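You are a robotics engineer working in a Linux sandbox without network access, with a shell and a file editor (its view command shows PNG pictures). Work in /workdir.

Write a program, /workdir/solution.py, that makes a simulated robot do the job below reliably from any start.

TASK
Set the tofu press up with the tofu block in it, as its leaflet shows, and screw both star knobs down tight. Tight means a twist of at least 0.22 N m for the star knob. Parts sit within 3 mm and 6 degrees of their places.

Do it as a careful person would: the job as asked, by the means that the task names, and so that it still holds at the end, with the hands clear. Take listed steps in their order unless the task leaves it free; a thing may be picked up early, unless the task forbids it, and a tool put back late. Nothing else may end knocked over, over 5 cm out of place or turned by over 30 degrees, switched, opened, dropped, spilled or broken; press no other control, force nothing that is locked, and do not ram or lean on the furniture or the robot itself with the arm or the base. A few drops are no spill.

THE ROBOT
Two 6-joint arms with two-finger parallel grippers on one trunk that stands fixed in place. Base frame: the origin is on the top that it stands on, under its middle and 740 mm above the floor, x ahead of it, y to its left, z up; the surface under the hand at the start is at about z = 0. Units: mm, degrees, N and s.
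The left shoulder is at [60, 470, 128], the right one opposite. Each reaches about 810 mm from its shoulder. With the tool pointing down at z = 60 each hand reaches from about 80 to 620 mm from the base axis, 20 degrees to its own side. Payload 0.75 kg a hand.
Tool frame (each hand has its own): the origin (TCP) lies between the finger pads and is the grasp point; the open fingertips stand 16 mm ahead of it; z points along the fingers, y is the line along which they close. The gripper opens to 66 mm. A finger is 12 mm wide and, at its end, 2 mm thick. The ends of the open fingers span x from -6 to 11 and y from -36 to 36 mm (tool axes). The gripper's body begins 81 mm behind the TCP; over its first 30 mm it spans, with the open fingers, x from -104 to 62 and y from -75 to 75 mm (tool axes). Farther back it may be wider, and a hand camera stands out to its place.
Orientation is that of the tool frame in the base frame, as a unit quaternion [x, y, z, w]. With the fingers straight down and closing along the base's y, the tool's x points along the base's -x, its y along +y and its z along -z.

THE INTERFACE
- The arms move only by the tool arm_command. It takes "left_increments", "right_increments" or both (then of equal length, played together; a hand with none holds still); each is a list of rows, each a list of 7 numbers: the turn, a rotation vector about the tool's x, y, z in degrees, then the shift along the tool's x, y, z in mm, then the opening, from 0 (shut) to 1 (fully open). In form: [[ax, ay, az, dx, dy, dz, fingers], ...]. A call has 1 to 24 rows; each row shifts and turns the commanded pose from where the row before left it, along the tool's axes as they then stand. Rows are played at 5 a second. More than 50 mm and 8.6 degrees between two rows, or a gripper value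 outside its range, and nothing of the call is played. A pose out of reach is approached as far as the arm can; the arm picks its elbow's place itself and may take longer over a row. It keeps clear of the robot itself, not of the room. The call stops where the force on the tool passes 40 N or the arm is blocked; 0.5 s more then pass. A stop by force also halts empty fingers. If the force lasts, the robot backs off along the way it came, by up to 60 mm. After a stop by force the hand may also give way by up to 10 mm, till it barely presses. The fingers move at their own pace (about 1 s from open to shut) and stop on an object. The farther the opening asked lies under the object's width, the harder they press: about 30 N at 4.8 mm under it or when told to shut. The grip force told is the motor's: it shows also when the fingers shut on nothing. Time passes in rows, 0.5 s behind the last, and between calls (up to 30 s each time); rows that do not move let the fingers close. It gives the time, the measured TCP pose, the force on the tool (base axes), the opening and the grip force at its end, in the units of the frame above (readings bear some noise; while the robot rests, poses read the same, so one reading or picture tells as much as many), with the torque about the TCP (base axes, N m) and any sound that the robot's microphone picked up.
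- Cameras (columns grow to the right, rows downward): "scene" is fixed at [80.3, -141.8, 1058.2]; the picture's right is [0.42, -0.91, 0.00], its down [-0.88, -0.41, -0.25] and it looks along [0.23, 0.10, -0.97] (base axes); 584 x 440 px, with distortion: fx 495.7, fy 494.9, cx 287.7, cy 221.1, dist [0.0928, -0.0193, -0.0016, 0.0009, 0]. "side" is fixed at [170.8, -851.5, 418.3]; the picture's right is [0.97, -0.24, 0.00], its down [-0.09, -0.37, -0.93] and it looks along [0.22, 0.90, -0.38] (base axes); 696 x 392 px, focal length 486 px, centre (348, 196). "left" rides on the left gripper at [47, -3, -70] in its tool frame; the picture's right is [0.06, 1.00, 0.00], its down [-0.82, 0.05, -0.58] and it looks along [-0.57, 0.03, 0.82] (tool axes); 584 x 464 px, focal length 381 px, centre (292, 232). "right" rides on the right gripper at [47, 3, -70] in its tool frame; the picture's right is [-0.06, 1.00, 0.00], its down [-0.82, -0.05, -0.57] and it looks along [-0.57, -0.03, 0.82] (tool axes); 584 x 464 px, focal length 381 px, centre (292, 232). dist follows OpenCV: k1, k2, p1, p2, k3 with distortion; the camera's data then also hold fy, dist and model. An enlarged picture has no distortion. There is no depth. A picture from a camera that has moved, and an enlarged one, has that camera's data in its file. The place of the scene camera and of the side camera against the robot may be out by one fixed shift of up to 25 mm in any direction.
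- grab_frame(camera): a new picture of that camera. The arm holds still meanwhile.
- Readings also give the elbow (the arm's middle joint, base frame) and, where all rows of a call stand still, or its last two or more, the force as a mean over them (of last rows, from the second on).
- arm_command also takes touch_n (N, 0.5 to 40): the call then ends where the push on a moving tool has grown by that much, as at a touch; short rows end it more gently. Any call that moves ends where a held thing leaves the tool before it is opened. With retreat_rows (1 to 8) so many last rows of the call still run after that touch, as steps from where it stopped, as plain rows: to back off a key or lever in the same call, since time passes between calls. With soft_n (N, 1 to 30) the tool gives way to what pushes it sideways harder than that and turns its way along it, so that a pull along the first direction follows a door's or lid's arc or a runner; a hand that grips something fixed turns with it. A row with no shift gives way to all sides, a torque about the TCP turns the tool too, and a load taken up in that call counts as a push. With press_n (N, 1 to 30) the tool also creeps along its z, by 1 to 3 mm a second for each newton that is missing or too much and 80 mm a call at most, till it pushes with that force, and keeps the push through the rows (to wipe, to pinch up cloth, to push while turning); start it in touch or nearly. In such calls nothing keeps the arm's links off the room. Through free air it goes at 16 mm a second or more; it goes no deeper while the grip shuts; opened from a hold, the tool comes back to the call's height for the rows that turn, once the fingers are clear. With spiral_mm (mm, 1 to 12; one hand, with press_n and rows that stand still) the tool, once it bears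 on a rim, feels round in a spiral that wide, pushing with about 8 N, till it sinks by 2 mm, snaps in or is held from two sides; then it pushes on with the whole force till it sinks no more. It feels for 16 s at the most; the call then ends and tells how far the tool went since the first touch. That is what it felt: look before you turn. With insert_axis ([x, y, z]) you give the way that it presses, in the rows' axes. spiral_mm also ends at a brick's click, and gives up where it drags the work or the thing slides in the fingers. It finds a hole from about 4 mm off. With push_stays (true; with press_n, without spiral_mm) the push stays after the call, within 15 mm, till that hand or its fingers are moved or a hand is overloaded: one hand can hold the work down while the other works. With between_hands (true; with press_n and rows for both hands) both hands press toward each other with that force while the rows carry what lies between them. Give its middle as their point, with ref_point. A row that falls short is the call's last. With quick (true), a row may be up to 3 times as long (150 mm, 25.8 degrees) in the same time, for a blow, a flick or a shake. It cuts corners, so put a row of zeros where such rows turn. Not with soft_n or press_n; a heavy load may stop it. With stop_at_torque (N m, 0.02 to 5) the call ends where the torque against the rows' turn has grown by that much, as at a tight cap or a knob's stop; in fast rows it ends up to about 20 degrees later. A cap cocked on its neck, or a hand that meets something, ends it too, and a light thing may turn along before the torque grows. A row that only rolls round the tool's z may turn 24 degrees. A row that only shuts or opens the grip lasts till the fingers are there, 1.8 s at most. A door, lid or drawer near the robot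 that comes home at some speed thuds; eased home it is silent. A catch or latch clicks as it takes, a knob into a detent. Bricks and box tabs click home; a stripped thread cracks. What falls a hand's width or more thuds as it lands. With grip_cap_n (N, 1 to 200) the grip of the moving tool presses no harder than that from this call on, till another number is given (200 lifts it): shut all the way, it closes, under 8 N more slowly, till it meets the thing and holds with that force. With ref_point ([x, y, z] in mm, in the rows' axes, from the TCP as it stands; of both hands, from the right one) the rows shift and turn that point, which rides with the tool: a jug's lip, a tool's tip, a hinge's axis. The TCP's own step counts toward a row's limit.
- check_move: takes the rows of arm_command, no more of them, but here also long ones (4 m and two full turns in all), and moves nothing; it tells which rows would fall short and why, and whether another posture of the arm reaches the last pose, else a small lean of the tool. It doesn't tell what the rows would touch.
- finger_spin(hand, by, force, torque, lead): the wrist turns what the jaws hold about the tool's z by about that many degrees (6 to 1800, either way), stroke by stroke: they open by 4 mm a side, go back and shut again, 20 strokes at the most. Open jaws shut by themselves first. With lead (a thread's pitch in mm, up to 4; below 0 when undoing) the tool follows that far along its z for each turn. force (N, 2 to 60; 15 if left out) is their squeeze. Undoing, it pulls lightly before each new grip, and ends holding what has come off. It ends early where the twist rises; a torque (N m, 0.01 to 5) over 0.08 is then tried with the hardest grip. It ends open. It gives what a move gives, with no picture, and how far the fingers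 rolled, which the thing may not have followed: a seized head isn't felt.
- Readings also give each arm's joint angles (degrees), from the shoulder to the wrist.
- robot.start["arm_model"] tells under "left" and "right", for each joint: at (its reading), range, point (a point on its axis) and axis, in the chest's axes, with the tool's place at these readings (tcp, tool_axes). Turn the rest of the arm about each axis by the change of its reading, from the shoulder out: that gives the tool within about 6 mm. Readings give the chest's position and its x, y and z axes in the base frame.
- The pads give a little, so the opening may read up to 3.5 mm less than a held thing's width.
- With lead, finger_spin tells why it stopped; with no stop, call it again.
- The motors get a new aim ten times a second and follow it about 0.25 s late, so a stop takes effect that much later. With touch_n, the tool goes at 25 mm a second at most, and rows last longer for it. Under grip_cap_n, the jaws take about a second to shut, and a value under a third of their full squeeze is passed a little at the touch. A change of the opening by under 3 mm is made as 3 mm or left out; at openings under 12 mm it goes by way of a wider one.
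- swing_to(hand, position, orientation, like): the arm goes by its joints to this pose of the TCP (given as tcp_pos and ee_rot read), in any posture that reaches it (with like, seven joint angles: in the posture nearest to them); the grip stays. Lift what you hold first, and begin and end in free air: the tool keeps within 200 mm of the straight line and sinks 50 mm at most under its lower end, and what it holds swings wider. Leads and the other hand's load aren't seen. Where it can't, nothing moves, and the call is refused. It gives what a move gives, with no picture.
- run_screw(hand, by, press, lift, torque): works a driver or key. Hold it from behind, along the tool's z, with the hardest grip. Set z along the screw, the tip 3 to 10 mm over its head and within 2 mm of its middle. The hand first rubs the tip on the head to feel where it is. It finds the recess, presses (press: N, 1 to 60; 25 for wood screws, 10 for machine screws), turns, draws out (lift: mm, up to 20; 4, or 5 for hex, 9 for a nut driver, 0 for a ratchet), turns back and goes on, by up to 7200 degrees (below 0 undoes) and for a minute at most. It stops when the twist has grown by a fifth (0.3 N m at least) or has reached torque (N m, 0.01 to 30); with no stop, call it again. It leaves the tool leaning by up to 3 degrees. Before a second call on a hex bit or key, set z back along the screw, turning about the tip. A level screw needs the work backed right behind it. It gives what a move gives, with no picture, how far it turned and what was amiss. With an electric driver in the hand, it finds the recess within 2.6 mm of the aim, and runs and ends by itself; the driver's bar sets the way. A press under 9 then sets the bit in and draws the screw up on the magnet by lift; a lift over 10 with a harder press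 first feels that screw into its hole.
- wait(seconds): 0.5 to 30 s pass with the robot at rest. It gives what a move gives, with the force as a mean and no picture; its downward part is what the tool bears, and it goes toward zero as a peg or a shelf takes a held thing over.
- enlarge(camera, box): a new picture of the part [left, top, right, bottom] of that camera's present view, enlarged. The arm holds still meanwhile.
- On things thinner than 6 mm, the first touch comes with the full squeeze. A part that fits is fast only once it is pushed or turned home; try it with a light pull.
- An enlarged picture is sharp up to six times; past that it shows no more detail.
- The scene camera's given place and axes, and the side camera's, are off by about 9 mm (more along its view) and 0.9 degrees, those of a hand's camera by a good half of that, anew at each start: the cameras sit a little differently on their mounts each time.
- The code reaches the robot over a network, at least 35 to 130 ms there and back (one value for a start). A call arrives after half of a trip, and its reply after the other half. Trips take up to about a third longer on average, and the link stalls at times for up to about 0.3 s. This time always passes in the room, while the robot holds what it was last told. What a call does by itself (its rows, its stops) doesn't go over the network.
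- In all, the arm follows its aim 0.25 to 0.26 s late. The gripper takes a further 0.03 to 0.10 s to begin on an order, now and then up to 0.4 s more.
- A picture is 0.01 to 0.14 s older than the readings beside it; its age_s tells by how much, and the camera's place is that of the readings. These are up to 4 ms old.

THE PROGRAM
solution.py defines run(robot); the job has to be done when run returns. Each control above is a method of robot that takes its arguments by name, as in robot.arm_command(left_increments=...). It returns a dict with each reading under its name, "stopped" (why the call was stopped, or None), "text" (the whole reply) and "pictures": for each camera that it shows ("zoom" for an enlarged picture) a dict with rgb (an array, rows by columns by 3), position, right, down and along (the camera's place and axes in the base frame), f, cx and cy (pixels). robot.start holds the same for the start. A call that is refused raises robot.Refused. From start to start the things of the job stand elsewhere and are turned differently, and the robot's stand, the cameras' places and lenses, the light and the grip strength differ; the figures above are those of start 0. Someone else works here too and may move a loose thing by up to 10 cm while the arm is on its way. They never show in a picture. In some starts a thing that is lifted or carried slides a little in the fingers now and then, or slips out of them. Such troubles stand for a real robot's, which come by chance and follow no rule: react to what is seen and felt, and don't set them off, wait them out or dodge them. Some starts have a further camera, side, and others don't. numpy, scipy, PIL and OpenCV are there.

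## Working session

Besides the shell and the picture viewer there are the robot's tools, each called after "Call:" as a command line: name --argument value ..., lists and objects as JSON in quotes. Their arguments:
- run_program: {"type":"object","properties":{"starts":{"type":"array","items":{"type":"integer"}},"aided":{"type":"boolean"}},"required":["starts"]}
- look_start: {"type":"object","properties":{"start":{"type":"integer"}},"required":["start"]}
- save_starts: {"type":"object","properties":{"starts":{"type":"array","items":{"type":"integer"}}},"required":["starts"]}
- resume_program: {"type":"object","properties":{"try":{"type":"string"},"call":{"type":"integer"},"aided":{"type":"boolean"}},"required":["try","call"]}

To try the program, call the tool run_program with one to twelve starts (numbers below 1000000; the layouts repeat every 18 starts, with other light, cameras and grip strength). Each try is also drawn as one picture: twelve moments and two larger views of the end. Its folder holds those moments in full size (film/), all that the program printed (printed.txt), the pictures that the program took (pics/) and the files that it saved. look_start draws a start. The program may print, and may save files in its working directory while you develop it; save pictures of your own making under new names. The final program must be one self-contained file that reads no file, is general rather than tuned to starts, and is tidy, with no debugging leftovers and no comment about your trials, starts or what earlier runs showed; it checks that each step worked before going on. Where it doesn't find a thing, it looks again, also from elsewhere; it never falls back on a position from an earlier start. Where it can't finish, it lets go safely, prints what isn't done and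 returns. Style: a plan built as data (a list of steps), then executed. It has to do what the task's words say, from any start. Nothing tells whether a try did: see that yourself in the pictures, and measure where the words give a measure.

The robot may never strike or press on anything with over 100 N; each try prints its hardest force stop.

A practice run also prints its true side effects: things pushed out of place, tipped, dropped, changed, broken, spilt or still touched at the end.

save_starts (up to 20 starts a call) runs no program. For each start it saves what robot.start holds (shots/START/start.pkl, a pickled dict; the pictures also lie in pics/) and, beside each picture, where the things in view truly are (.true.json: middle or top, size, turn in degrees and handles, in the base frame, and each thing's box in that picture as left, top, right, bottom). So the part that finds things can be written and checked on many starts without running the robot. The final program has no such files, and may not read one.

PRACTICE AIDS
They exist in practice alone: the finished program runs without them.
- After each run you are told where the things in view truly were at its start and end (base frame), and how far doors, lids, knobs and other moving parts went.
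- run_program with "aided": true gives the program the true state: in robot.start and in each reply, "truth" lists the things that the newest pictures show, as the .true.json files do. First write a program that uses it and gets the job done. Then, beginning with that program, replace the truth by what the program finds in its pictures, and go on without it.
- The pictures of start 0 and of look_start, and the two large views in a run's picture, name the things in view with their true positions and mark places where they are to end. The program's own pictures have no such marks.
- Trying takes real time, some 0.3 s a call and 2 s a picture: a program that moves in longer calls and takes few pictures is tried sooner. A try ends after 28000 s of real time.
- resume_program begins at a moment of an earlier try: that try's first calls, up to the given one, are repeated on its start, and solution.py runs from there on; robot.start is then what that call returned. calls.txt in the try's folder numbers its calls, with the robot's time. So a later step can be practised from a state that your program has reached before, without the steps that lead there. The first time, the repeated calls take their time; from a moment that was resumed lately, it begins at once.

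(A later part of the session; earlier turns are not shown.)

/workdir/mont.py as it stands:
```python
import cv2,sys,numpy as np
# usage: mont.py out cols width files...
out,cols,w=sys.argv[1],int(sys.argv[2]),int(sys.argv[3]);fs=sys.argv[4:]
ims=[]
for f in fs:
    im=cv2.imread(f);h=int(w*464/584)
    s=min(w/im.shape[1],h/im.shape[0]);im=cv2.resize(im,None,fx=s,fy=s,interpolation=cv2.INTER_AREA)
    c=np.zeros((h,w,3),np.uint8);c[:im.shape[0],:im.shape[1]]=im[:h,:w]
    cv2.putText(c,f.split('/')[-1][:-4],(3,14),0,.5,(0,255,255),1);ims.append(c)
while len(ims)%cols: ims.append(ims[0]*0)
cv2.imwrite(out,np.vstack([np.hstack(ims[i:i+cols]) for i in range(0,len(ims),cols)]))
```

```bash
cd /workdir && sed -n '/== 2/,/== 5/p' runs/069_start88/fits.txt | grep -v "base ok" | sed 's/  */ /g; s/rot.*TRUE/TRUE/' | cut -c1-130 | head -120
```

```text
# == 2 put the draining grid into the pan call 120 cpu 16
fit054 left draining grid ok sh 0.99 n 305 sur 1.1 TRUE-est [0. 2. 1.] tilt 0
# hold draining grid left 3.56 [-56.6 0. 19. ] 180.0 lean 0 
fit055 left draining grid ok sh 0.94 n 191 sur 1.2 TRUE-est [-1. 2. 0.] tilt 0
# grip draining grid 31.2 200 [56. -0.29 34.37] [-0.6 -0.4 9.7]
fit056 left draining grid ok sh 0.86 n 123 sur 4.3 TRUE-est [ 0. 3. -1.] tilt 3
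# load [54.71 -0.24 37.8 ] 1.6 31.2
fit059 right draining grid ok sh 0.91 n 357 sur 4.0 TRUE-est [-0. 4. -1.] tilt 1
fit060 left draining grid ok sh 0.96 n 123 sur 4.9 TRUE-est [-0. 3. -0.] tilt 1
# load [54.35 -0.35 38.45] 0.6 31.2
fit063 right draining grid ok sh 0.94 n 363 sur 2.9 TRUE-est [-1. 4. -0.] tilt 1
fit064 left draining grid ok sh 0.83 n 122 sur 8.4 TRUE-est [-1. 3. -0.] tilt 1
# load [54.53 -0.36 38.31] 0.2 31.2
fit067 right draining grid ok sh 0.78 n 336 sur 1.6 TRUE-est [ 0. 3. -1.] tilt 0
fit068 left draining grid ok sh 0.97 n 124 sur 0.4 TRUE-est [-0. 3. -0.] tilt 0
# load [54.44 -0.25 38.54] 0.3 31.2
# NOTE hover 3 [-0.18 -0.04 -0.22 0.07 -0.44 -2.79] [-0.4 1. 0.3]
fit071 right draining grid ok sh 0.81 n 304 sur 1.2 TRUE-est [-0. 4. -0.] tilt 0
fit072 left draining grid ok sh 0.95 n 122 sur 2.0 TRUE-est [-0. 4. -0.] tilt 0
# load [54.22 -0.32 38.71] 0.3 31.2
# NOTE seen [-0.23 -0.08 -0.29 -0.33 -0.31 -2.55]
fit074 right draining grid ok sh 0.91 n 328 sur 1.2 TRUE-est [-1. 4. -0.] tilt 0
fit076 left draining grid ok sh 0.90 n 431 sur 12.6 TRUE-est [-1. 3. 1.] tilt 0
# CONFIRM draining grid 2 [0.7 0.11 0.07 0.2 ] [0.67 0.26]
# == 3 put the tofu on the grid call 172 cpu 20
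fit077 left tofu block ok sh 0.81 n 161 sur 1.9 TRUE-est [-3. 3. -1.] tilt 0 [98.0, 56.0, 42.0]
# hold tofu block left 5.75 [ 0. 0. 15.] 0.0 lean -12 cant 
fit078 left tofu block ok sh 1.00 n 169 sur 4.5 TRUE-est [-4. 1. -2.] tilt 0 [98.0, 56.0, 42.0]
# grip tofu block 47.9 7.8 [-3.2 -4.16 30.86] [0. 0.3 1.6]
fit079 left tofu block ok sh 1.00 n 79 sur 17.9 TRUE-est [-2. -1. 2.] tilt 8 [98.0, 56.0, 42.0]
# load [-6.72 -0.28 36.38] 8.2 46.4
fit082 right tofu block ok sh 0.71 n 167 sur 5.1 TRUE-est [-3. 2. 1.] tilt 0 [98.0, 56.0, 42.0]
fit083 left tofu block ok sh 0.96 n 77 sur 6.5 TRUE-est [-2. 2. 2.] tilt 0 [98.0, 56.0, 42.0]
# load [-6.77 0.24 36.41] 1.0 46.4
fit086 right tofu block ok sh 0.72 n 162 sur 12.1 TRUE-est [-3. 1. 2.] tilt 1 [98.0, 56.0, 42.0]
fit087 left tofu block ok sh 0.91 n 78 sur 11.2 TRUE-est [-3. 2. 2.] tilt 1 [98.0, 56.0, 42.0]
# load [-6.3 0.63 36.09] 0.1 46.4
fit090 right tofu block ok sh 0.74 n 133 sur 2.1 TRUE-est [-3. 2. 2.] tilt 1 [98.0, 56.0, 42.0]
fit091 left tofu block ok sh 0.97 n 78 sur 6.7 TRUE-est [-3. 3. 2.] tilt 1 [98.0, 56.0, 42.0]
# load [-6.74 0.64 36.35] 0.3 46.4
# NOTE hover 3 [-0.01 0.01 0.33 0.43 -0.26 -3.61] [ 0. -1.1 -0.3]
fit094 right tofu block ok sh 0.71 n 133 sur 1.7 TRUE-est [-4. 2. 2.] tilt 1 [98.0, 56.0, 42.0]
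fit095 left tofu block ok sh 0.94 n 78 sur 7.9 TRUE-est [-3. 3. 2.] tilt 1 [98.0, 56.0, 42.0]
# load [-6.69 0.79 36.27] 0.2 46.4
# NOTE seen [-0.16 0.06 0.44 0.3 0.1 -3.69]
fit097 right tofu block ok sh 0.87 n 202 sur 1.1 TRUE-est [-2. 3. 1.] tilt 0 [98.0, 56.0, 42.0]
fit099 left tofu block ok sh 0.72 n 184 sur 35.6 TRUE-est [0. 3. 2.] tilt 0 [98.0, 56.0, 42.0]
fit101 left tofu block ok sh 0.88 n 140 sur 0.4 TRUE-est [-0. 3. 0.] tilt 0 [98.0, 56.0, 42.0]
fit103 left tofu block ok sh 0.76 n 211 sur 1.0 TRUE-est [-1. 3. 1.] tilt 0 [98.0, 56.0, 42.0]
# CONFIRM tofu block 4 [3.16 0.08 0.23 0.14] [-2.63 -1.37]
# Setback: the tofu block does not sit right
fit105 scene pressing board ok sh 0.99 n 159 sur 0.0 TRUE-est [-2. 4. -1.] tilt 0
fit106 scene star knob ok sh 0.91 n 53 sur 0.1 TRUE-est [-1. 4. 2.] tilt 0
fit107 scene star knob ok sh 0.92 n 50 sur 0.1 TRUE-est [-1. 4. 1.] tilt 0
fit108 scene steel collar ok sh 0.86 n 87 sur 0.0 TRUE-est [-3. 3. 1.] tilt 0
fit109 scene steel collar ok sh 0.97 n 86 sur 0.0 TRUE-est [-1. 4. 1.] tilt 0
fit110 scene spacer sleeve ok sh 0.95 n 64 sur 0.0 TRUE-est [-2. 4. 0.] tilt 0
fit111 scene spacer sleeve ok sh 0.99 n 67 sur 0.0 TRUE-est [-2. 3. 0.] tilt 0
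fit112 left tofu block ok sh 0.90 n 163 sur 1.2 TRUE-est [0. 3. 1.] tilt 0 [98.0, 56.0, 42.0]
# hold tofu block left 0.64 [ 0. 0. 15.] 0.0 lean 0 
fit113 left tofu block ok sh 1.00 n 143 sur 0.6 TRUE-est [-1. 3. 0.] tilt 0 [98.0, 56.0, 42.0]
# grip tofu block 46.4 7.8 [ 0.28 -0.43 30.17] [-0.1 -0.9 5.8]
fit114 left tofu block ok sh 0.99 n 73 sur 1.0 TRUE-est [-1. 3. 1.] tilt 2 [98.0, 56.0, 42.0]
# load [-0.82 -0.03 31.13] 2.1 46.4
fit117 right tofu block ok sh 0.84 n 192 sur 0.9 TRUE-est [0. 3. 1.] tilt 1 [98.0, 56.0, 42.0]
fit118 left tofu block ok sh 0.99 n 73 sur 7.6 TRUE-est [0. 3. 0.] tilt 1 [98.0, 56.0, 42.0]
# load [ 0.3 -0.31 30.34] 0.7 46.4
fit121 right tofu block ok sh 0.77 n 192 sur 2.4 TRUE-est [-1. 3. 1.] tilt 0 [98.0, 56.0, 42.0]
fit122 left tofu block ok sh 1.00 n 73 sur 1.3 TRUE-est [-1. 3. 1.] tilt 0 [98.0, 56.0, 42.0]
# load [-0.41 -0.21 30.89] 0.3 46.4
fit125 right tofu block ok sh 0.81 n 176 sur 0.6 TRUE-est [-0. 3. -0.] tilt 0 [98.0, 56.0, 42.0]
fit126 left tofu block ok sh 1.00 n 74 sur 1.8 TRUE-est [-1. 3. 0.] tilt 0 [98.0, 56.0, 42.0]
# load [-0.32 -0.34 30.8 ] 0.2 46.4
# NOTE hover 7 [-0.09 -0.15 -0.07 0.2 -0.02 -1.61] [-1. 1.8 -1.7]
fit129 right tofu block ok sh 0.77 n 171 sur 0.4 TRUE-est [-1. 3. 0.] tilt 1 [98.0, 56.0, 42.0]
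fit130 left tofu block ok sh 0.99 n 75 sur 2.6 TRUE-est [-1. 3. 1.] tilt 1 [98.0, 56.0, 42.0]
# load [-0.31 -0.36 30.64] 0.0 46.4
# NOTE seen [ 0.02 -0.06 -0. 0.34 0.09 -2.01]
fit132 right tofu block ok sh 0.81 n 235 sur 3.7 TRUE-est [0. 1. 1.] tilt 0 [98.0, 56.0, 42.0]
fit134 left tofu block ok sh 0.93 n 193 sur 22.4 TRUE-est [-0. 2. 1.] tilt 0 [98.0, 56.0, 42.0]
# CONFIRM tofu block 2 [ 1.12 -0.07 0.65 0.93] [-0.56 0.99]
# == 4 put the pressing board on the rods call 327 cpu 32
fit135 right pressing board ok sh 0.98 n 249 sur 3.0 TRUE-est [-0. 4. 2.] tilt 0
# hold pressing board right 1.75 [ 0. 0. 17.] 0.0 lean 12 ('relay', array([241.85, 82.11]))
fit136 right pressing board ok sh 1.00 n 229 sur 2.5 TRUE-est [-2. 2. 1.] tilt 0
# grip pressing board 17.5 200 [ 5.25 -0.17 34.33] [ 2.2 -0.1 5.9]
fit137 right pressing board ok sh 0.89 n 82 sur 0.4 TRUE-est [-1. 2. 1.] tilt 1
# load [ 4.64 -0.34 34.64] 1.4 17.5
fit138 right pressing board ok sh 0.79 n 80 sur 0.1 TRUE-est [-1. 2. -1.] tilt 0
# load [ 4.6 -0.42 34.8 ] 0.4 17.5
# down [ 0.25 -0.47 4.77] [ 0.7 2.6 -1. ] 2.5
# down [0.61 1.36 5.08] [1.8 4.8 0.9] 4.8
# down [0.56 0.41 0.69] [3.6 6.5 2.3] 2.4
# down [ 0.44 0.5 -0.5 ] [2.3 6.6 2. ] 3.2
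fit139 left pressing board ok sh 0.96 n 240 sur 0.1 TRUE-est [-0. 3. 1.] tilt 0
# hold pressing board left 0.43 [ 0. 0. 17.] 180.0 lean 0 
fit140 left pressing board ok sh 1.00 n 261 sur 0.8 TRUE-est [0. 3. 0.] tilt 0
# grip pressing board 17.5 200 [ 0.35 -0.06 33.75] [ 0.6 -1.3 1.4]
fit141 left pressing board ok sh 0.90 n 116 sur 1.0 TRUE-est [-0. 3. 0.] tilt 2
# load [ 1.11 -0.41 33.02] 3.0 17.5
fit144 right pressing board ok sh 0.93 n 241 sur 2.9 TRUE-est [-1. 3. -0.] tilt 1
fit145 left pressing board ok sh 0.92 n 117 sur 2.9 TRUE-est [-1. 2. 1.] tilt 1
# load [ 0.05 0. 33.89] 0.7 17.5
fit148 right pressing board ok sh 0.91 n 240 sur 0.2 TRUE-est [-1. 3. 0.] tilt 1
fit149 left pressing board ok sh 0.92 n 118 sur 0.6 TRUE-est [-1. 3. 0.] tilt 1
# load [-0.09 0.07 33.97] 0.7 17.5
# over [ 0.06 -0.05 0.2 -0.68 0.28 3. ]
# down [-1.77 -0.15 60.94] [ 1.6 -5.6 -0.4] 1.0
# down [-0.96 0.24 59.63] [ 1.4 -3.9 -1.9] 1.7
# down [-0.76 0.04 59.33] [ 1.8 -4.2 0.1] 3.4
# down [-0.35 -0.27 57.83] [ 2. -3.4 -1.1] 3.9
# down [ 0.17 -0.08 56.33] [ 2.3 -3.3 -1.1] 4.4
# down [ 1.65 1.03 56.38] [-0.1 0.7 -1.8] 6.5
# down [-0.46 0.62 56.2 ] [ 0. 0.4 -1.9] 8.3
# down [-0.46 0.71 54.89] [ 1.9 -1. 0.7] 9.0
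# down [-0.36 0.5 52.57] [-1.3 2.7 -1.9] 8.7
# then [ 0.63 52.57 0.12 0.18] [-1.3 2.7 -1.9]
fit152 right pressing board ok sh 0.90 n 244 sur 0.3 TRUE-est [-2. 3. -0.] tilt 0
fit153 left pressing board ok sh 0.93 n 120 sur 0.6 TRUE-est [-2. 3. -0.] tilt 0
# load [-0.01 0.06 33.95] 0.2 17.5
```

```bash
cd /workdir && cat drift.py; python3 drift.py 069_start88 1 | head -40;  python3 drift.py 069_start94 1 | head -40
```

```text
"""drift.py RUN: when the grid and the tofu moved against the base (world axes), and the tofu's height."""
import sys,re,numpy as np
d='runs/'+sys.argv[1];steps=[(int(l.split()[-3]),l.split()[2]) for l in open(d+'/fits.txt') if l.startswith('# ==')]
last=None;cur=None;out=[]
for l in open(d+'/moves.txt'):
    n=int(l.split()[0]);st=[s for c,s in steps if c<n][-1];t={k:np.array([int(v) for v in p.split(',')]) for k,p in re.findall(r'([a-z]{3})(-?\d+,-?\d+,-?\d+)',l.split('|')[-1])}
    if int(st)<3 or not {'bas','gri','blo'}<=set(t) or abs(t['blo']-t['bas'])[:2].max()>15 or t['blo'][2]>55: continue
    now=tuple((t['gri']-t['bas'])[:2])+tuple((t['blo']-t['bas'])[:2])
    if st!=cur or last is None or max(abs(np.array(now)-last))>=(2 if len(sys.argv)<3 else 1):
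        if last is None or now!=last: out.append(f'{st}@{n}:g{now[0]},{now[1]} t{now[2]},{now[3]}')
        last=now;cur=st
print(sys.argv[1],' | '.join(out))
069_start88 3@226:g0,1 t-3,-1 | 3@313:g-1,3 t2,0 | 3@314:g-1,3 t1,0 | 3@315:g-1,3 t0,0 | 4@352:g-1,3 t0,1 | 9@710:g-1,3 t0,0 | 10@796:g-1,3 t1,1 | 10@797:g0,3 t1,1 | 11@869:g-1,3 t1,1 | 11@870:g-1,3 t0,1 | 12@963:g-1,3 t0,0
069_start94 3@370:g0,2 t0,-1 | 3@372:g0,2 t0,1 | 3@376:g0,2 t-2,4 | 3@388:g0,2 t0,-1 | 10@803:g0,1 t0,-1 | 10@804:g0,2 t0,-1 | 10@813:g0,2 t-1,0 | 11@920:g0,2 t-1,-1 | 13@1088:g0,1 t-1,-1 | 14@1121:g0,2 t-1,-1 | 14@1125:g-1,1 t-1,-1 | 14@1128:g-1,1 t-1,-2 | 14@1139:g-1,1 t-1,-1 | 14@1142:g-1,2 t-1,-1
```

```bash
cd /workdir && D=runs/069_start88; python3 mont.py tmp/m.png 3 560 $D/fit090.jpg $D/fit094.jpg $D/fit095.jpg $D/fit097.jpg $D/fit099.jpg $D/fit101.jpg; sed -n '/== 2/,/== 4/p' runs/069_start94/fits.txt | grep  "CONF\|hover\|seen\|hold\|grip"| sed 's/  */ /g; s/rot.*TRUE/TRUE/' | cut -c1-130; cat mv
```

```text
# hold draining grid right 5.19 [-56.6 0. 19. ] 0.0 lean -12 
# grip draining grid 31.1 200 [-59.79 0.81 23.38] [-1.2 -6.8 0.6]
# NOTE hover 17 [ 0.05 -0.07 -0.17 -0.47 0.32 -2.38] [6.6 7.5 0.1]
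# NOTE seen [-7.58 -3.18 0.1 0.14 -2.27 -5.14]
# NOTE hover 39 [-2.06 1.98 0.96 1.19 3.28 -4.96] [-5.2 -7.5 -1.3]
# NOTE seen [ -3.7 0.33 -0.73 4.51 -3.3 -17.78]
# NOTE hover 39 [ -0.35 -0.11 -0.21 1.45 -1.2 -19.57] [2.5 2.9 3.9]
# NOTE seen [ -0.08 0.06 -0.3 -1.55 -0.04 -17.15]
# NOTE hover 39 [ -0.52 0.64 -0.36 0.01 -0.01 -22.66] [-2.7 -3.5 -0.3]
# NOTE seen [ 0.06 0.28 0.06 0.31 -1.62 -21.84]
# CONFIRM draining grid 3 [1.66 0.43 0.49 0.18] [-1.33 0.73]
# hold tofu block left 1.5 [ 0. 0. 15.] 180.0 lean 6 
# grip tofu block 46.2 6.0 [ 3.31 0.89 31.58] [1.9 0.4 4.9]
# NOTE hover 13 [-0.31 -0.17 0.03 0.06 -0.23 -0.9 ] [ 3.6 -4.1 -1.7]
# NOTE seen [-0.01 -0.07 -0.04 0.08 -1.05 -0.6 ]
# NOTE hover 13 [-0.03 0.12 0.21 0.5 0.49 -0.95] [ 1.9 -3.3 -0.8]
# NOTE seen [ 0.2 0.12 0.22 0.45 0.48 -1.83]
# CONFIRM tofu block 2 [0.72 0.29 0.04 0.39] [ 0.29 -0.36]
#!/bin/bash
# mv RUN from to: compact moves
awk -v a=$2 -v b=$3 '$1>=a && $1<=b' runs/$1/moves.txt | sed 's/  */ /g; s/\[ /[/g; s/ \]/]/g; s/ r \[[^]]*\]//; s/ j \[[^]]*\]//; s/ \[\] / /; s/rows //; s/bas[^ ]* //; s/pan[^ ]* //; s/ f[0-9]* / /' | cut -c1-${4:-170}
```

View /workdir/tmp/m.png

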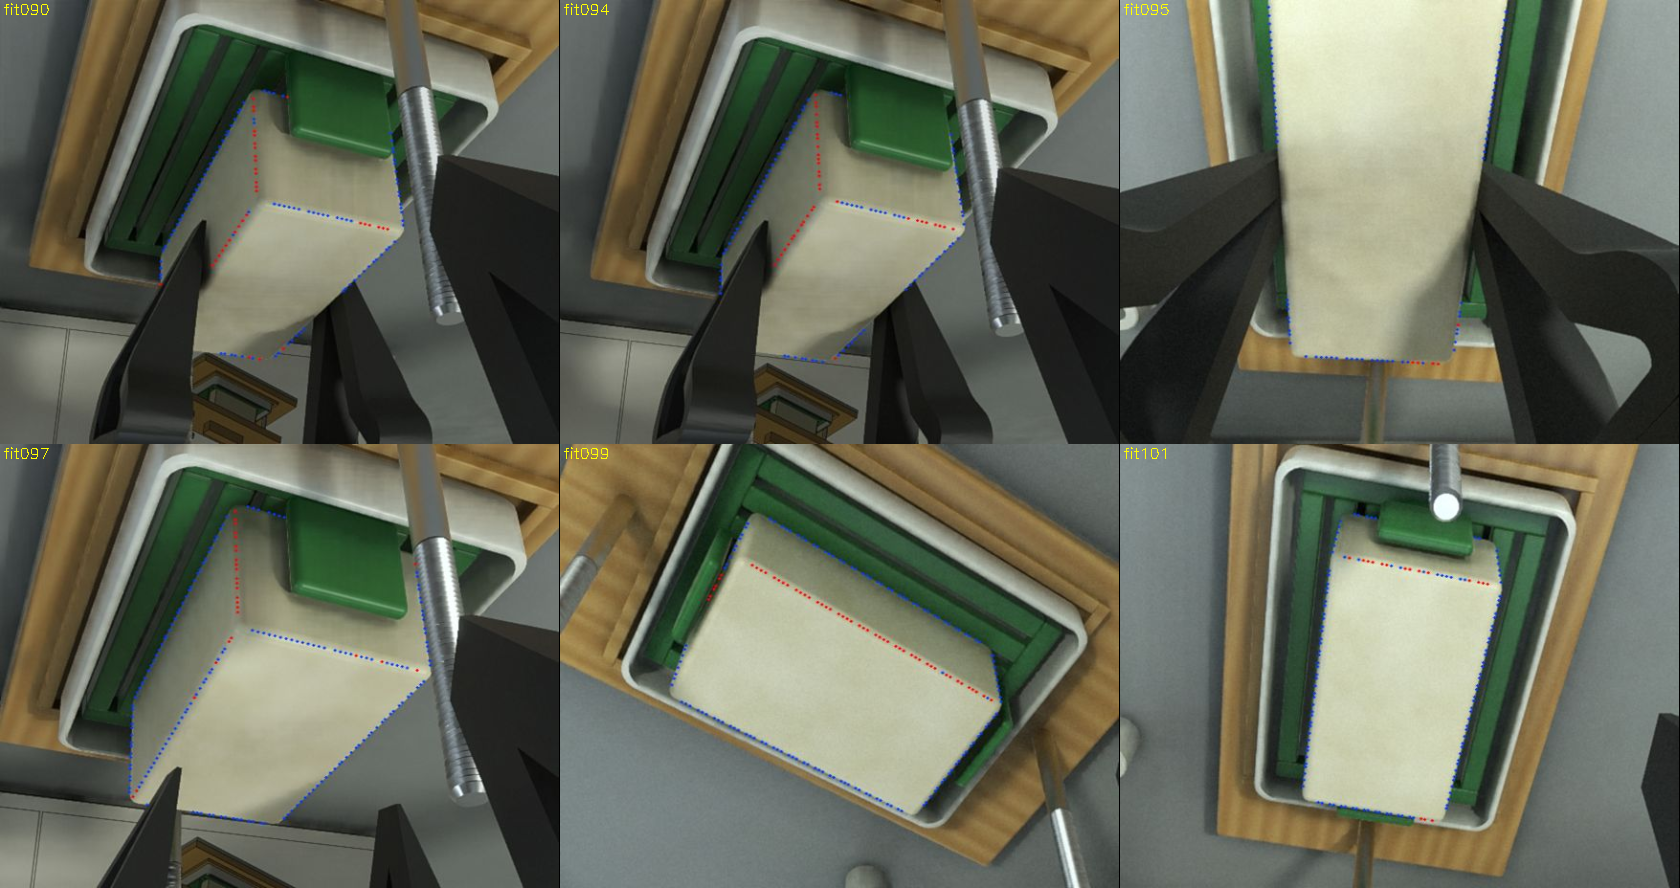

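```bash
cd /workdir && for s in 94 85; do sed -n '/== 2/,/== 3/p' runs/069_start$s/fits.txt | grep -v "base ok\|scene" | sed 's/  */ /g; s/draining //' | cut -c1-130 | head -42; done
```

```text
# == 2 put the grid into the pan call 119 cpu 15
fit051 right grid ok sh 0.93 n 316 sur 1.2 rot [-0.3 0.04 -0.24] pos [ 0.32 -0.69 -1.21] TRUE-est [ 3. -2. 1.] tilt 0
# hold grid right 5.19 [-56.6 0. 19. ] 0.0 lean -12 
fit052 right grid ok sh 0.93 n 396 sur 1.0 rot [-0.13 -0.08 0.15] pos [-0.66 -0.43 -0.74] TRUE-est [ 4. -3. 1.] tilt 0
# grip grid 31.1 200 [-59.79 0.81 23.38] [-1.2 -6.8 0.6]
fit053 right grid ok sh 0.82 n 137 sur 0.2 rot [-0.17 -0.03 0.08] pos [-0.16 0.49 -0.31] TRUE-est [ 3. -3. 1.] tilt 1
# load [-60.25 0.21 23.54] 1.5 31.1
fit056 left grid ok sh 0.87 n 329 sur 1.9 rot [ 0.12 -0.37 0.46] pos [-0.69 0.04 0.29] TRUE-est [ 4. -2. -0.] tilt 0
fit057 right grid ok sh 0.55 n 130 sur 12.6 rot [ 0.47 0.16 -0.18] pos [-0.28 0.95 -1.15] TRUE-est [ 4. -3. 1.] tilt 0
# load [-61.28 0.58 23.8 ] 0.7 31.1
fit060 left grid ok sh 0.94 n 294 sur 2.9 rot [-0.32 0.11 -0.38] pos [ 0.76 -0.31 -0.42] TRUE-est [ 3. -2. 0.] tilt 1
fit061 right grid ok sh 0.55 n 130 sur 9.0 rot [0.42 0.03 0.12] pos [-0.42 0.97 -0.57] TRUE-est [ 4. -3. 1.] tilt 1
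# load [-61.46 -0.01 24.08] 0.4 31.1
fit064 left grid ok sh 0.91 n 257 sur 1.8 rot [-0.21 -0.01 0.1 ] pos [ 0.07 -0.5 1.43] TRUE-est [ 4. -3. -1.] tilt 0
fit065 right grid BAD sh 0.52 n 126 sur 6.4 rot [0.49 0.18 0.03] pos [-0.32 0.53 -0.27] TRUE-est [ 4. -3. -1.] tilt 0
fit066 left grid ok sh 0.91 n 256 sur 0.0 rot [-0.09 0.02 0.03] pos [ 0.01 -0.15 -0.06] TRUE-est [ 4. -2. -1.] tilt 0
fit067 right grid ok sh 0.66 n 67 sur 28.8 rot [-0.23 0.22 0.03] pos [ 0.9 -4.21 -3.02] TRUE-est [3. 2. 2.] tilt 0
# load [-57.1 0.98 26.85] 0.6 31.1
# NOTE hover 17 [ 0.05 -0.07 -0.17 -0.47 0.32 -2.38] [6.6 7.5 0.1]
fit070 left grid BAD sh 0.85 n 275 sur 47.7 rot [ 7.33 2.92 -0.09] pos [-1.73 5.23 9.8 ] TRUE-est [ 4. -2. 1.] tilt 8
fit071 right grid ok sh 0.74 n 104 sur 12.5 rot [ 3.2 1.43 -0.62] pos [-0.03 1.23 1.69] TRUE-est [2. 1. 9.] tilt 8
fit072 left grid ok sh 0.89 n 273 sur 1.8 rot [4.38 1.63 0.24] pos [-1.68 5.25 8.88] TRUE-est [ 4. -3. -0.] tilt 8
fit073 right grid ok sh 0.73 n 70 sur 1.6 rot [0.21 0.05 0.05] pos [-0.27 0.8 0.49] TRUE-est [ 4. -3. -0.] tilt 8
# load [-61.83 -0.11 14.49] 8.2 31.1
# NOTE seen [-7.58 -3.18 0.1 0.14 -2.27 -5.14]
# NOTE hover 39 [-2.06 1.98 0.96 1.19 3.28 -4.96] [-5.2 -7.5 -1.3]
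fit076 left grid ok sh 0.87 n 307 sur 6.8 rot [1.78 0.83 0.02] pos [ 0.06 -1.39 1.07] TRUE-est [ 3. -1. 2.] tilt 4
fit077 right grid ok sh 0.69 n 64 sur 3.6 rot [ 0.01 -0.05 -0.03] pos [-0.29 1.02 0.67] TRUE-est [ 3. -2. 1.] tilt 4
# load [-61.46 -0.08 12.26] 3.7 31.1
# NOTE seen [ -3.7 0.33 -0.73 4.51 -3.3 -17.78]
# NOTE hover 39 [ -0.35 -0.11 -0.21 1.45 -1.2 -19.57] [2.5 2.9 3.9]
fit080 left grid ok sh 0.88 n 266 sur 1.3 rot [-0.25 -0.03 -0.25] pos [ 0.47 -0.15 -1. ] TRUE-est [ 4. -3. 1.] tilt 0
fit081 right grid ok sh 0.68 n 66 sur 0.6 rot [-0.02 -0.02 0.03] pos [-0.14 0.36 0.36] TRUE-est [ 4. -3. 0.] tilt 0
# load [-61.72 -0.38 12.77] 0.1 31.1
# NOTE seen [ -0.08 0.06 -0.3 -1.55 -0.04 -17.15]
# NOTE hover 39 [ -0.52 0.64 -0.36 0.01 -0.01 -22.66] [-2.7 -3.5 -0.3]
fit084 left grid ok sh 0.92 n 269 sur 0.6 rot [-0.51 -0. -0.04] pos [-0.1 -0.38 -0.63] TRUE-est [ 3. -2. -0.] tilt 0
fit085 right grid ok sh 0.67 n 66 sur 0.3 rot [-0.07 -0.02 0.02] pos [-0.08 0.14 0.23] TRUE-est [ 3. -2. -0.] tilt 0
# load [-61.81 -0.19 13.17] 0.3 31.1
# NOTE seen [ 0.06 0.28 0.06 0.31 -1.62 -21.84]
fit087 left grid ok sh 0.91 n 257 sur 0.4 rot [ 0.07 -0.16 0.6 ] pos [ 0.11 -0.86 -0.08] TRUE-est [ 3. -1. 1.] tilt 0
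fit089 right grid ok sh 0.85 n 440 sur 6.1 rot [ 0.02 -0.06 -0.06] pos [ 0.42 1.48 -0.29] TRUE-est [ 3. -3. 1.] tilt 0
# == 2 put the grid into the pan call 108 cpu 16
fit050 left grid ok sh 0.92 n 317 sur 1.4 rot [ 0.22 -0.06 -0.15] pos [ 0.22 -0.22 0.3 ] TRUE-est [ 6. 1. -0.] tilt 0
# hold grid left 3.67 [-56.6 0. 19. ] 0.0 lean -12 
fit051 left grid BAD sh 0.08 n 277 sur 13.8 rot [ 0.16 0.51 -0.29] pos [-7.51 2.37 -0.69] TRUE-est [26. 74. 1.] tilt 0
# Setback: the grid is not where it was
# candidate grid 0.92 [235. 439.] 70
fit062 left grid ok sh 0.87 n 312 sur 1.6 rot [ 0.15 -0.13 -0.1 ] pos [-0.09 -0.62 0.94] TRUE-est [ 7. 1. -1.] tilt 0
# hold grid left 5.14 [56.6 0. 19. ] 180.0 lean -12 
fit063 left grid ok sh 0.79 n 375 sur 0.9 rot [ 0.09 -0.01 -0.03] pos [-0.07 -0.2 0.65] TRUE-est [ 8. 1. -1.] tilt 0
# grip grid 31.1 200 [-58.71 0.85 22.7 ] [ 1.7 -1.3 4.7]
fit064 left grid ok sh 0.86 n 153 sur 1.1 rot [ 0.25 -0.1 0.15] pos [1.22 1.04 0.11] TRUE-est [ 9. 1. -0.] tilt 1
# load [-57.37 0.64 22.88] 0.9 31.1
fit067 right grid ok sh 0.92 n 335 sur 0.6 rot [-0.31 -0.29 -0.12] pos [-0.47 0.05 -0.31] TRUE-est [-0. 0. 1.] tilt 0
fit068 left grid BAD sh 0.45 n 145 sur 6.3 rot [0.02 0.54 0.05] pos [-0.75 0.21 -0.11] TRUE-est [0. 0. 1.] tilt 0
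fit069 right grid ok sh 0.92 n 333 sur 0.0 rot [-0.03 -0.02 -0.05] pos [ 0.08 -0.09 0.03] TRUE-est [-0. 0. 1.] tilt 0
fit070 left grid BAD sh 0.46 n 150 sur 1.9 rot [-0.02 0.05 0.1 ] pos [-0.82 0.33 -0.21] TRUE-est [1. 0. 1.] tilt 0
# load [-57.81 0.79 23.1 ] 0.3 31.1
fit073 right grid ok sh 0.91 n 341 sur 0.2 rot [0.1 0.02 0.05] pos [ 0.38 -0.22 0.27] TRUE-est [-0. 1. 1.] tilt 0
fit074 left grid BAD sh 0.45 n 145 sur 4.4 rot [0.02 0.32 0.09] pos [-1.01 0.45 -0.15] TRUE-est [ 1. -0. 1.] tilt 0
fit075 right grid ok sh 0.92 n 342 sur 0.0 rot [ 0.02 -0.01 -0. ] pos [ 0.15 -0.12 0.06] TRUE-est [-0. 1. 1.] tilt 0
fit076 left grid BAD sh 0.45 n 145 sur 4.6 rot [0.02 0.35 0.1 ] pos [-1.13 0.56 -0.19] TRUE-est [ 1. -0. 1.] tilt 0
# load [-57.3 0.95 22.84] 0.1 31.1
fit079 right grid ok sh 0.84 n 239 sur 0.5 rot [-0.01 0.16 -0.06] pos [-0.01 0.41 -0.03] TRUE-est [-0. -1. 0.] tilt 0
fit080 left grid ok sh 0.84 n 107 sur 0.6 rot [ 0.05 -0.13 0.06] pos [ 0.17 -0.03 0.08] TRUE-est [-0. -0. -0.] tilt 0
# load [-57.04 0.71 22.84] 0.1 31.1
# NOTE hover 6 [-0.16 -0. 0.03 0.59 -0.37 -0.99] [-2.8 5.3 -0.9]
fit083 right grid ok sh 0.80 n 196 sur 0.1 rot [-0.01 -0.14 -0.01] pos [ 0.01 0.18 -0.22] TRUE-est [-1. -1. -0.] tilt 0
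fit084 left grid ok sh 0.61 n 148 sur 15.5 rot [0.06 0.66 0.07] pos [-1.44 0.34 -0.36] TRUE-est [-0. -1. 0.] tilt 0
# load [-58.34 0.43 23. ] 0.4 31.1
# NOTE seen [-0.23 -0.34 0.01 1.71 -0.93 -0.15]
# NOTE hover 4 [ 0.01 0.01 -0.08 -0.06 0.18 -1.29] [ 2.2 -6.1 -1.8]
fit087 right grid ok sh 0.80 n 184 sur 1.7 rot [-0.04 -0.37 -0.14] pos [ 0.95 0.42 -0.08] TRUE-est [-1. -0. -0.] tilt 0
fit088 left grid ok sh 0.81 n 79 sur 1.6 rot [-0.11 -0.05 0.06] pos [-0.09 -0.24 0.23] TRUE-est [-1. 0. -1.] tilt 0
# load [-57.16 0.41 22.91] 0.4 31.1
# NOTE seen [ 0.05 0.4 0.04 -1.06 -0.01 -1.49]
# NOTE hover 21 [-0.18 -0.07 -0.09 0.83 -0.34 -0.63] [ 0.4 -3. 0. ]
fit091 right grid ok sh 0.77 n 196 sur 1.2 rot [0.19 0.08 0.34] pos [-0.77 -0.08 -0.11] TRUE-est [-0. -1. -0.] tilt 0
fit092 left grid BAD sh 0.50 n 146 sur 7.6 rot [ 0. 0.56 -0.05] pos [-0.7 0.14 -0.27] TRUE-est [ 0. -1. 0.] tilt 0
fit093 right grid ok sh 0.78 n 196 sur 0.0 rot [ 0.06 -0.04 0.03] pos [-0.1 0.04 0.02] TRUE-est [-0. -0. -0.] tilt 0
fit094 left grid BAD sh 0.49 n 144 sur 7.6 rot [-0. 0.58 -0.03] pos [-0.62 0.16 -0.36] TRUE-est [ 0. -1. 0.] tilt 0
# load [-57.92 0.55 22.86] 0.3 31.1
# NOTE seen [-0.31 -0.13 -0.4 1.98 0.04 -0.67]
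```

```bash
cd /workdir && cat src/d_parts.py
```

```text
# ---------------------------------------------------------------- the parts of the press (mm)

BASE_TOP, ROD_AT, ROD_TOP = 20.0, 90.0, 132.5


def base_shape():
    shape = Shape()
    shape.block((224, 140), 7.8, BASE_TOP, corner=2, bevel=2, look=WOOD)
    shape.block((221.5, 137), 0, 7.8, corner=0.5, bevel=0.5, edges="b")
    shape.block((153, 117), BASE_TOP, BASE_TOP + 5, corner=0.4, bevel=0.4, edges="tb", solid=False)
    shape.block((143, 107), BASE_TOP, BASE_TOP + 5, bevel=0.4, edges="tb", hollow=True)
    for side in (1, -1):
        shape.solid((153, 5), BASE_TOP, BASE_TOP + 5, inset=0.3, at=(0, side * 56))
        shape.solid((5, 117), BASE_TOP, BASE_TOP + 5, inset=0.3, at=(side * 74, 0))
        at = (side * ROD_AT, 0)
        shape.lathe([(3.9, BASE_TOP), (3.9, ROD_TOP - 0.9), (3.0, ROD_TOP), (0, ROD_TOP)], at)
        shape.solid((8, 8), BASE_TOP, ROD_TOP - 0.5, 4, 0.3, at)
    return shape


def pan_shape():
    shape = Shape()
    shape.block((140, 104), 0, 22, corner=8, bevel=0.8, look=BRIGHT, edges="t", solid=False)
    shape.block((140, 104), 0, 22, corner=8, bevel=4, look=BRIGHT, edges="bv", solid=False)
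    shape.block((134, 98), 0, 22, corner=5, bevel=0.8, edges="t", hollow=True)
    shape.solid((140, 104), 0, 3, 8, 1.4)
    for side in (1, -1):
        shape.solid((128, 3), 2, 22, inset=0.5, at=(0, side * 50.5))
        shape.solid((3, 92), 2, 22, inset=0.5, at=(side * 68.5, 0))
    return shape


def grid_shape():
    shape = Shape()
    shape.block((128, 88), 0, 8, corner=0.8, bevel=0.8, look=GREEN)
    for side in (1, -1):
        shape.block((4.5, 32), 7, 38, corner=1.5, bevel=1.5, at=(side * 56.6, 0), look=GREEN, edges="tv")
        for gap in range(-3, 4):
            y = gap * 11.44 + side * 2.5
            shape.line((-53, y, 7.2), (53, y, 7.2), Z, -side * Y, 0.8, ANY, weight=0.3)
    return shape


def tofu_shape(width=56.0):
    shape = Shape()
    shape.block((98, width), 0, 42, corner=2.4, bevel=2.4, look=BRIGHT)
    return shape


def board_shape():
    shape = Shape()
    shape.block((216, 80), 0, 14, look=WOOD)
    shape.block((80, 18), 13, 34, corner=2.5, bevel=2.5, edges="tv")
    for side in (1, -1):
        shape.lathe([(9, 14), (5, 14), (5, 0)], (side * ROD_AT, 0))
    return shape


def ring_shape(diameter, height):
    shape, outer = Shape(), diameter / 2
    shape.lathe([(4.5, 0), (outer - 0.6, 0), (outer, 0.6), (outer, height - 0.6), (outer - 0.6, height),
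                 (5.1, height), (4.5, height - 0.6), (4.5, 0)])
    shape.solid((diameter, diameter), 0, height - 0.4, outer, 0.3)
    return shape


def knob_shape():
    shape, angles = Shape(), np.arange(240) * np.pi / 120
    outline = np.array([(17.85 + 2.15 * np.cos(5 * a)) * heading(a) for a in angles])
    normals = np.cross(unit(np.roll(outline, -1, 0) - np.roll(outline, 1, 0)), Z)
    shape.rim(outline, normals, 21.4, 1, 1.8, DARK, 0.5)
    shape.rim(outline, normals, 12, -1, 1.8, DARK, 0.5)
    shape.lathe([(0, 0), (9.85, 0), (9.85, 12)], look=DARK)
    shape.solid((31, 31), 12, 21.4, 15.5, 0.7)
    shape.solid((19.7, 19.7), 0, 12, 9.85, 0.3)
    for lobe in range(5):
        shape.solid((12, 12), 12, 21.4, 6, 0.7, 14 * heading(lobe * 72 * DEG)[:2])
    return shape




def leaflet_shape():
    """The leaning leaflet; its origin is the middle of its lower edge and x points away from the robot."""
    shape, up = Shape(), unit([134, 0, 265])
    front = np.cross(up, Y)
    shape.line((0, -210, 1), (0, 210, 1), front, -up, 0, BRIGHT, spacing=6)
    for side in (1, -1):
        shape.line((0, side * 210, 0), (134, side * 210, 265), unit(front + side * Y * 0.1), unit(side * Y * 0.1 - front), 0,
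                   BRIGHT, spacing=6)
    shape.hull([(x, y, z) for x, z in ((0, 0), (134, 267), (145, 267), (200, 0)) for y in (-212, 212)])
    return shape


def column_shape(*tiers):
    """A part of the robot's stand, from (diameter, height) pairs."""
    shape = Shape()
    for diameter, height in tiers:
        shape.block((diameter, diameter), 0, height, corner=diameter / 2, edges="t")
    return shape


Grip = namedtuple("Grip", "tip facing width cost cant")
Sign = namedtuple("Sign", "look level outline angles cell area", defaults=[((-80, -620), (740, 660))])
Kind = namedtuple("Kind", "name shape height round sign grips spare foot", defaults=((), 0, 0))


def grips(tips, facings, width, cost=0.0, cants=(0,)):
    """Ways to grip: where the fingertips go, which way the camera faces, how wide the part is there.

    A cant tips the hand toward one finger; the part follows as the fingers shut.
    """
    return [Grip(np.array(tip, float), facing * DEG, width, cost, frame(turn(X * cant * DEG)))
            for tip, facing, cant in itertools.product(tips, facings, cants)]


AROUND = range(0, 360, 30)
HALF_TURN = np.arange(0, 180, 5) * DEG
LOWER_EDGE = np.array([((0, y), (-1, 0)) for y in range(-208, 209, 2)]
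                      + [((x, k * 210), (0, k)) for x in range(2, 22) for k in (1, -1)], float).swapaxes(0, 1)
PAN_RIM = np.concatenate([oblong(132, 96), oblong(142, 106) * [[[1]], [[-1]]]], axis=1)
HOLE = Sign(ANY, 16, circle(4.5), [0.0], 1.2)

LEAFLET = Kind("leaflet", leaflet_shape(), 265, False,
               Sign(BRIGHT, 0, LOWER_EDGE, np.arange(-20, 21, 2) * DEG, 3, ((300, -450), (610, 550))))
BASE = Kind("base", base_shape(), ROD_TOP, False, Sign(WOOD, 15, oblong(226, 142), HALF_TURN, 3))
PAN = Kind("drip pan", pan_shape(), 22, False, Sign(ANY, 22, PAN_RIM, np.arange(0, 180, 3) * DEG, 2),
           grips([(-38, 50.5, 8.5), (-38, -50.5, 8.5)], [0], 3) + grips([(38, 50.5, 8.5), (38, -50.5, 8.5)], [180], 3)
           + grips([(0, 50.5, 8.5), (0, -50.5, 8.5)], (0, 180), 3, 3.0), spare=22)
GRID = Kind("draining grid", grid_shape(), 38, False, Sign(GREEN, 7, oblong(129, 89), HALF_TURN, 3),
            grips([(56.6, 0, 19)], [180], 32) + grips([(-56.6, 0, 19)], [0], 32)
            + grips([(56.6, 0, 19)], [0], 32, 2.0) + grips([(-56.6, 0, 19)], [180], 32, 2.0)
            + grips([(56.6, 0, 21), (-56.6, 0, 21)], (90, 270), 4.5, 2.0)
            + grips([(56.6, 0, 27), (-56.6, 0, 27)], (90, 270), 4.5, 2.6), spare=20)
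TOFU = Kind("tofu block", tofu_shape(), 42, False, Sign(BRIGHT, 44, oblong(98, 56), HALF_TURN, 3),
            grips([(0, 0, 15)], (0, 180), 56) + grips([(6, 0, 15), (-6, 0, 15)], (0, 180), 56, 1.5)
            + grips([(0, 0, 15)], (0, 180), 56, 1.5, (7, -7)), spare=10, foot=4)
BOARD = Kind("pressing board", board_shape(), 34, False, Sign(WOOD, 8, oblong(218, 83), HALF_TURN, 3),
             grips([(0, 0, 17)], (0, 180), 18) + grips([(15, 0, 17), (-15, 0, 17)], (0, 180), 18, 1.0), spare=22)
COLLAR = Kind("steel collar", ring_shape(30, 8), 8, True, HOLE._replace(level=8), grips([(0, 0, 1.0)], AROUND, 30), 16)
SLEEVE = Kind("spacer sleeve", ring_shape(20, 24), 24, True, HOLE._replace(level=24), grips([(0, 0, 7)], AROUND, 20), 18)
KNOB = Kind("star knob", knob_shape(), 21.4, True, Sign(DARK, 17, circle(18.5), [0.0], 2),
            grips([(0, 0, 8)], range(0, 360, 36), 38.8), 16)
INVENTORY = [LEAFLET, BASE, BOARD, PAN, GRID, TOFU, KNOB, KNOB, COLLAR, COLLAR, SLEEVE, SLEEVE]


# ---------------------------------------------------------------- the gripper (tool frame, mm)

FULL_GAP, FINGERTIP = 66.0, 16.0


def finger_outline(gap):
    """The edges of both fingers that the hand's own camera sees against the room."""
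    shape, eye = Shape(), np.array([47.0, 0, -70])
    edges = [((7.9, 2.8, 14.4), (16.0, 18.3, -24), X), ((-1.0, -0.07, 15.9), (5.0, 0.08, 16.2), Z),
             ((-2.85, 0.15, 14.4), (-16.2, 3.74, -24), -Y)]
    for side, (start, end, outward) in itertools.product((1, -1), edges):
        start, end = ((np.array(p) + Y * gap / 2) * [1, side, 1] for p in (start, end))
        sight = unit(eye - start)
        normal = unit(np.cross(end - start, sight))
        normal *= np.sign(normal @ (outward * [1, side, 1]))
        shape.line(start, end, unit(normal + sight), unit(normal - sight), 0, DARK, spacing=0.3)
    return shape


@functools.lru_cache(None)
def finger_shape(gap, margin=0.0):
    shape = Shape()
    sections = ((FINGERTIP + margin, -3.5, 7.6, 2.2), (-24, -16.5, 17, 18.5), (-48, -27, 28, 23), (-78, -23, 23, 22))
    for side in (1, -1):
        shape.hull([(x, side * (y + gap / 2), z) for z, low, high, thick in sections
                    for x in (low - margin, high + margin) for y in (-margin, thick + margin)])
    return shape


@functools.lru_cache(None)
def hand_shape(gap):
    shape = Shape()
    shape.solids, shape.corners = list(finger_shape(gap).solids), finger_shape(gap).corners
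    shape.box((-22, 22), (-76, 76), (-100, -76))
    shape.box((-32, 32), (-76, 76), (-104, -97))
    shape.box((20, 64), (-14, 14), (-97, -69))
    shape.box((-116, -20), (-23, 23), (-140, -94))
    shape.box((-36, 36), (-36, 36), (-235, -100))
    return shape
```

```bash
cd /workdir && python3 mont.py tmp/m.png 3 620 runs/069_start85/fit064.jpg runs/069_start85/fit068.jpg runs/069_start85/fit092.jpg runs/069_start94/fit057.jpg runs/069_start94/fit065.jpg runs/069_start94/fit067.jpg; sed -n '/== 2/,/== 3/p' runs/069_start85/fits.txt | grep -v "base ok\|scene" | sed 's/  */ /g; s/draining //' | cut -c1-130 | sed -n 43,60p
```

```text
# NOTE hover 7 [-0.1 -0.12 0.07 -0.33 -1.02 -0.4 ] [ 2.9 -6.4 0. ]
fit097 right grid ok sh 0.76 n 191 sur 0.2 rot [-0.04 -0.11 -0.06] pos [0.37 0.09 0.1 ] TRUE-est [ 0. -0. 0.] tilt 0
fit098 left grid ok sh 0.79 n 57 sur 0.4 rot [-0.06 -0.01 -0.09] pos [ 0.24 -0.22 -0.05] TRUE-est [-0. 0. 0.] tilt 0
# load [-57.24 0.64 22.96] 0.1 31.1
# NOTE seen [ 0. 0.04 0.2 -1.11 -0.83 -0.72]
fit100 right grid ok sh 0.78 n 282 sur 0.3 rot [ 0.04 -0.03 0.05] pos [-0.66 0.69 0.18] TRUE-est [ 0. -0. 1.] tilt 0
fit102 left grid ok sh 0.88 n 389 sur 9.9 rot [ 0.04 -0.12 -0.13] pos [ 1.17 -0.19 -1.2 ] TRUE-est [-1. -0. 2.] tilt 0
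fit104 left grid ok sh 0.83 n 312 sur 9.7 rot [-0.07 0.08 -0.27] pos [-0.15 -0.68 -0.43] TRUE-est [-0. 1. 1.] tilt 0
fit106 left grid ok sh 0.82 n 426 sur 5.9 rot [0.04 0.09 0.11] pos [-0.34 0.47 -0.17] TRUE-est [ 0. -0. 1.] tilt 0
# CONFIRM grid 4 [1.89 0.11 0.3 0.05] [0.83 1.39]
# Setback: the grid does not sit right
fit116 left grid ok sh 0.77 n 339 sur 0.6 rot [0.17 0.05 0. ] pos [0.07 1.06 0.03] TRUE-est [-0. -1. 1.] tilt 0
# hold grid left 4.65 [-56.6 0. 19. ] 0.0 lean -12 
fit117 left grid ok sh 0.82 n 284 sur 0.9 rot [-0.04 -0.13 0.07] pos [ 0.79 -0.86 0.37] TRUE-est [-1. 1. 0.] tilt 0
# grip grid 31.1 200 [-59.89 1.26 21.56] [-0.3 1.6 0.7]
fit118 left grid ok sh 0.75 n 136 sur 0.8 rot [-0.11 -0.01 0.22] pos [-0.46 0.95 0.43] TRUE-est [-1. -0. 1.] tilt 2
# load [-59.28 0.8 21.31] 1.6 31.1
fit121 right grid ok sh 0.90 n 360 sur 0.5 rot [ 0.02 -0.17 -0.2 ] pos [ 0.11 0.12 -0.57] TRUE-est [-1. 0. 0.] tilt 0
```

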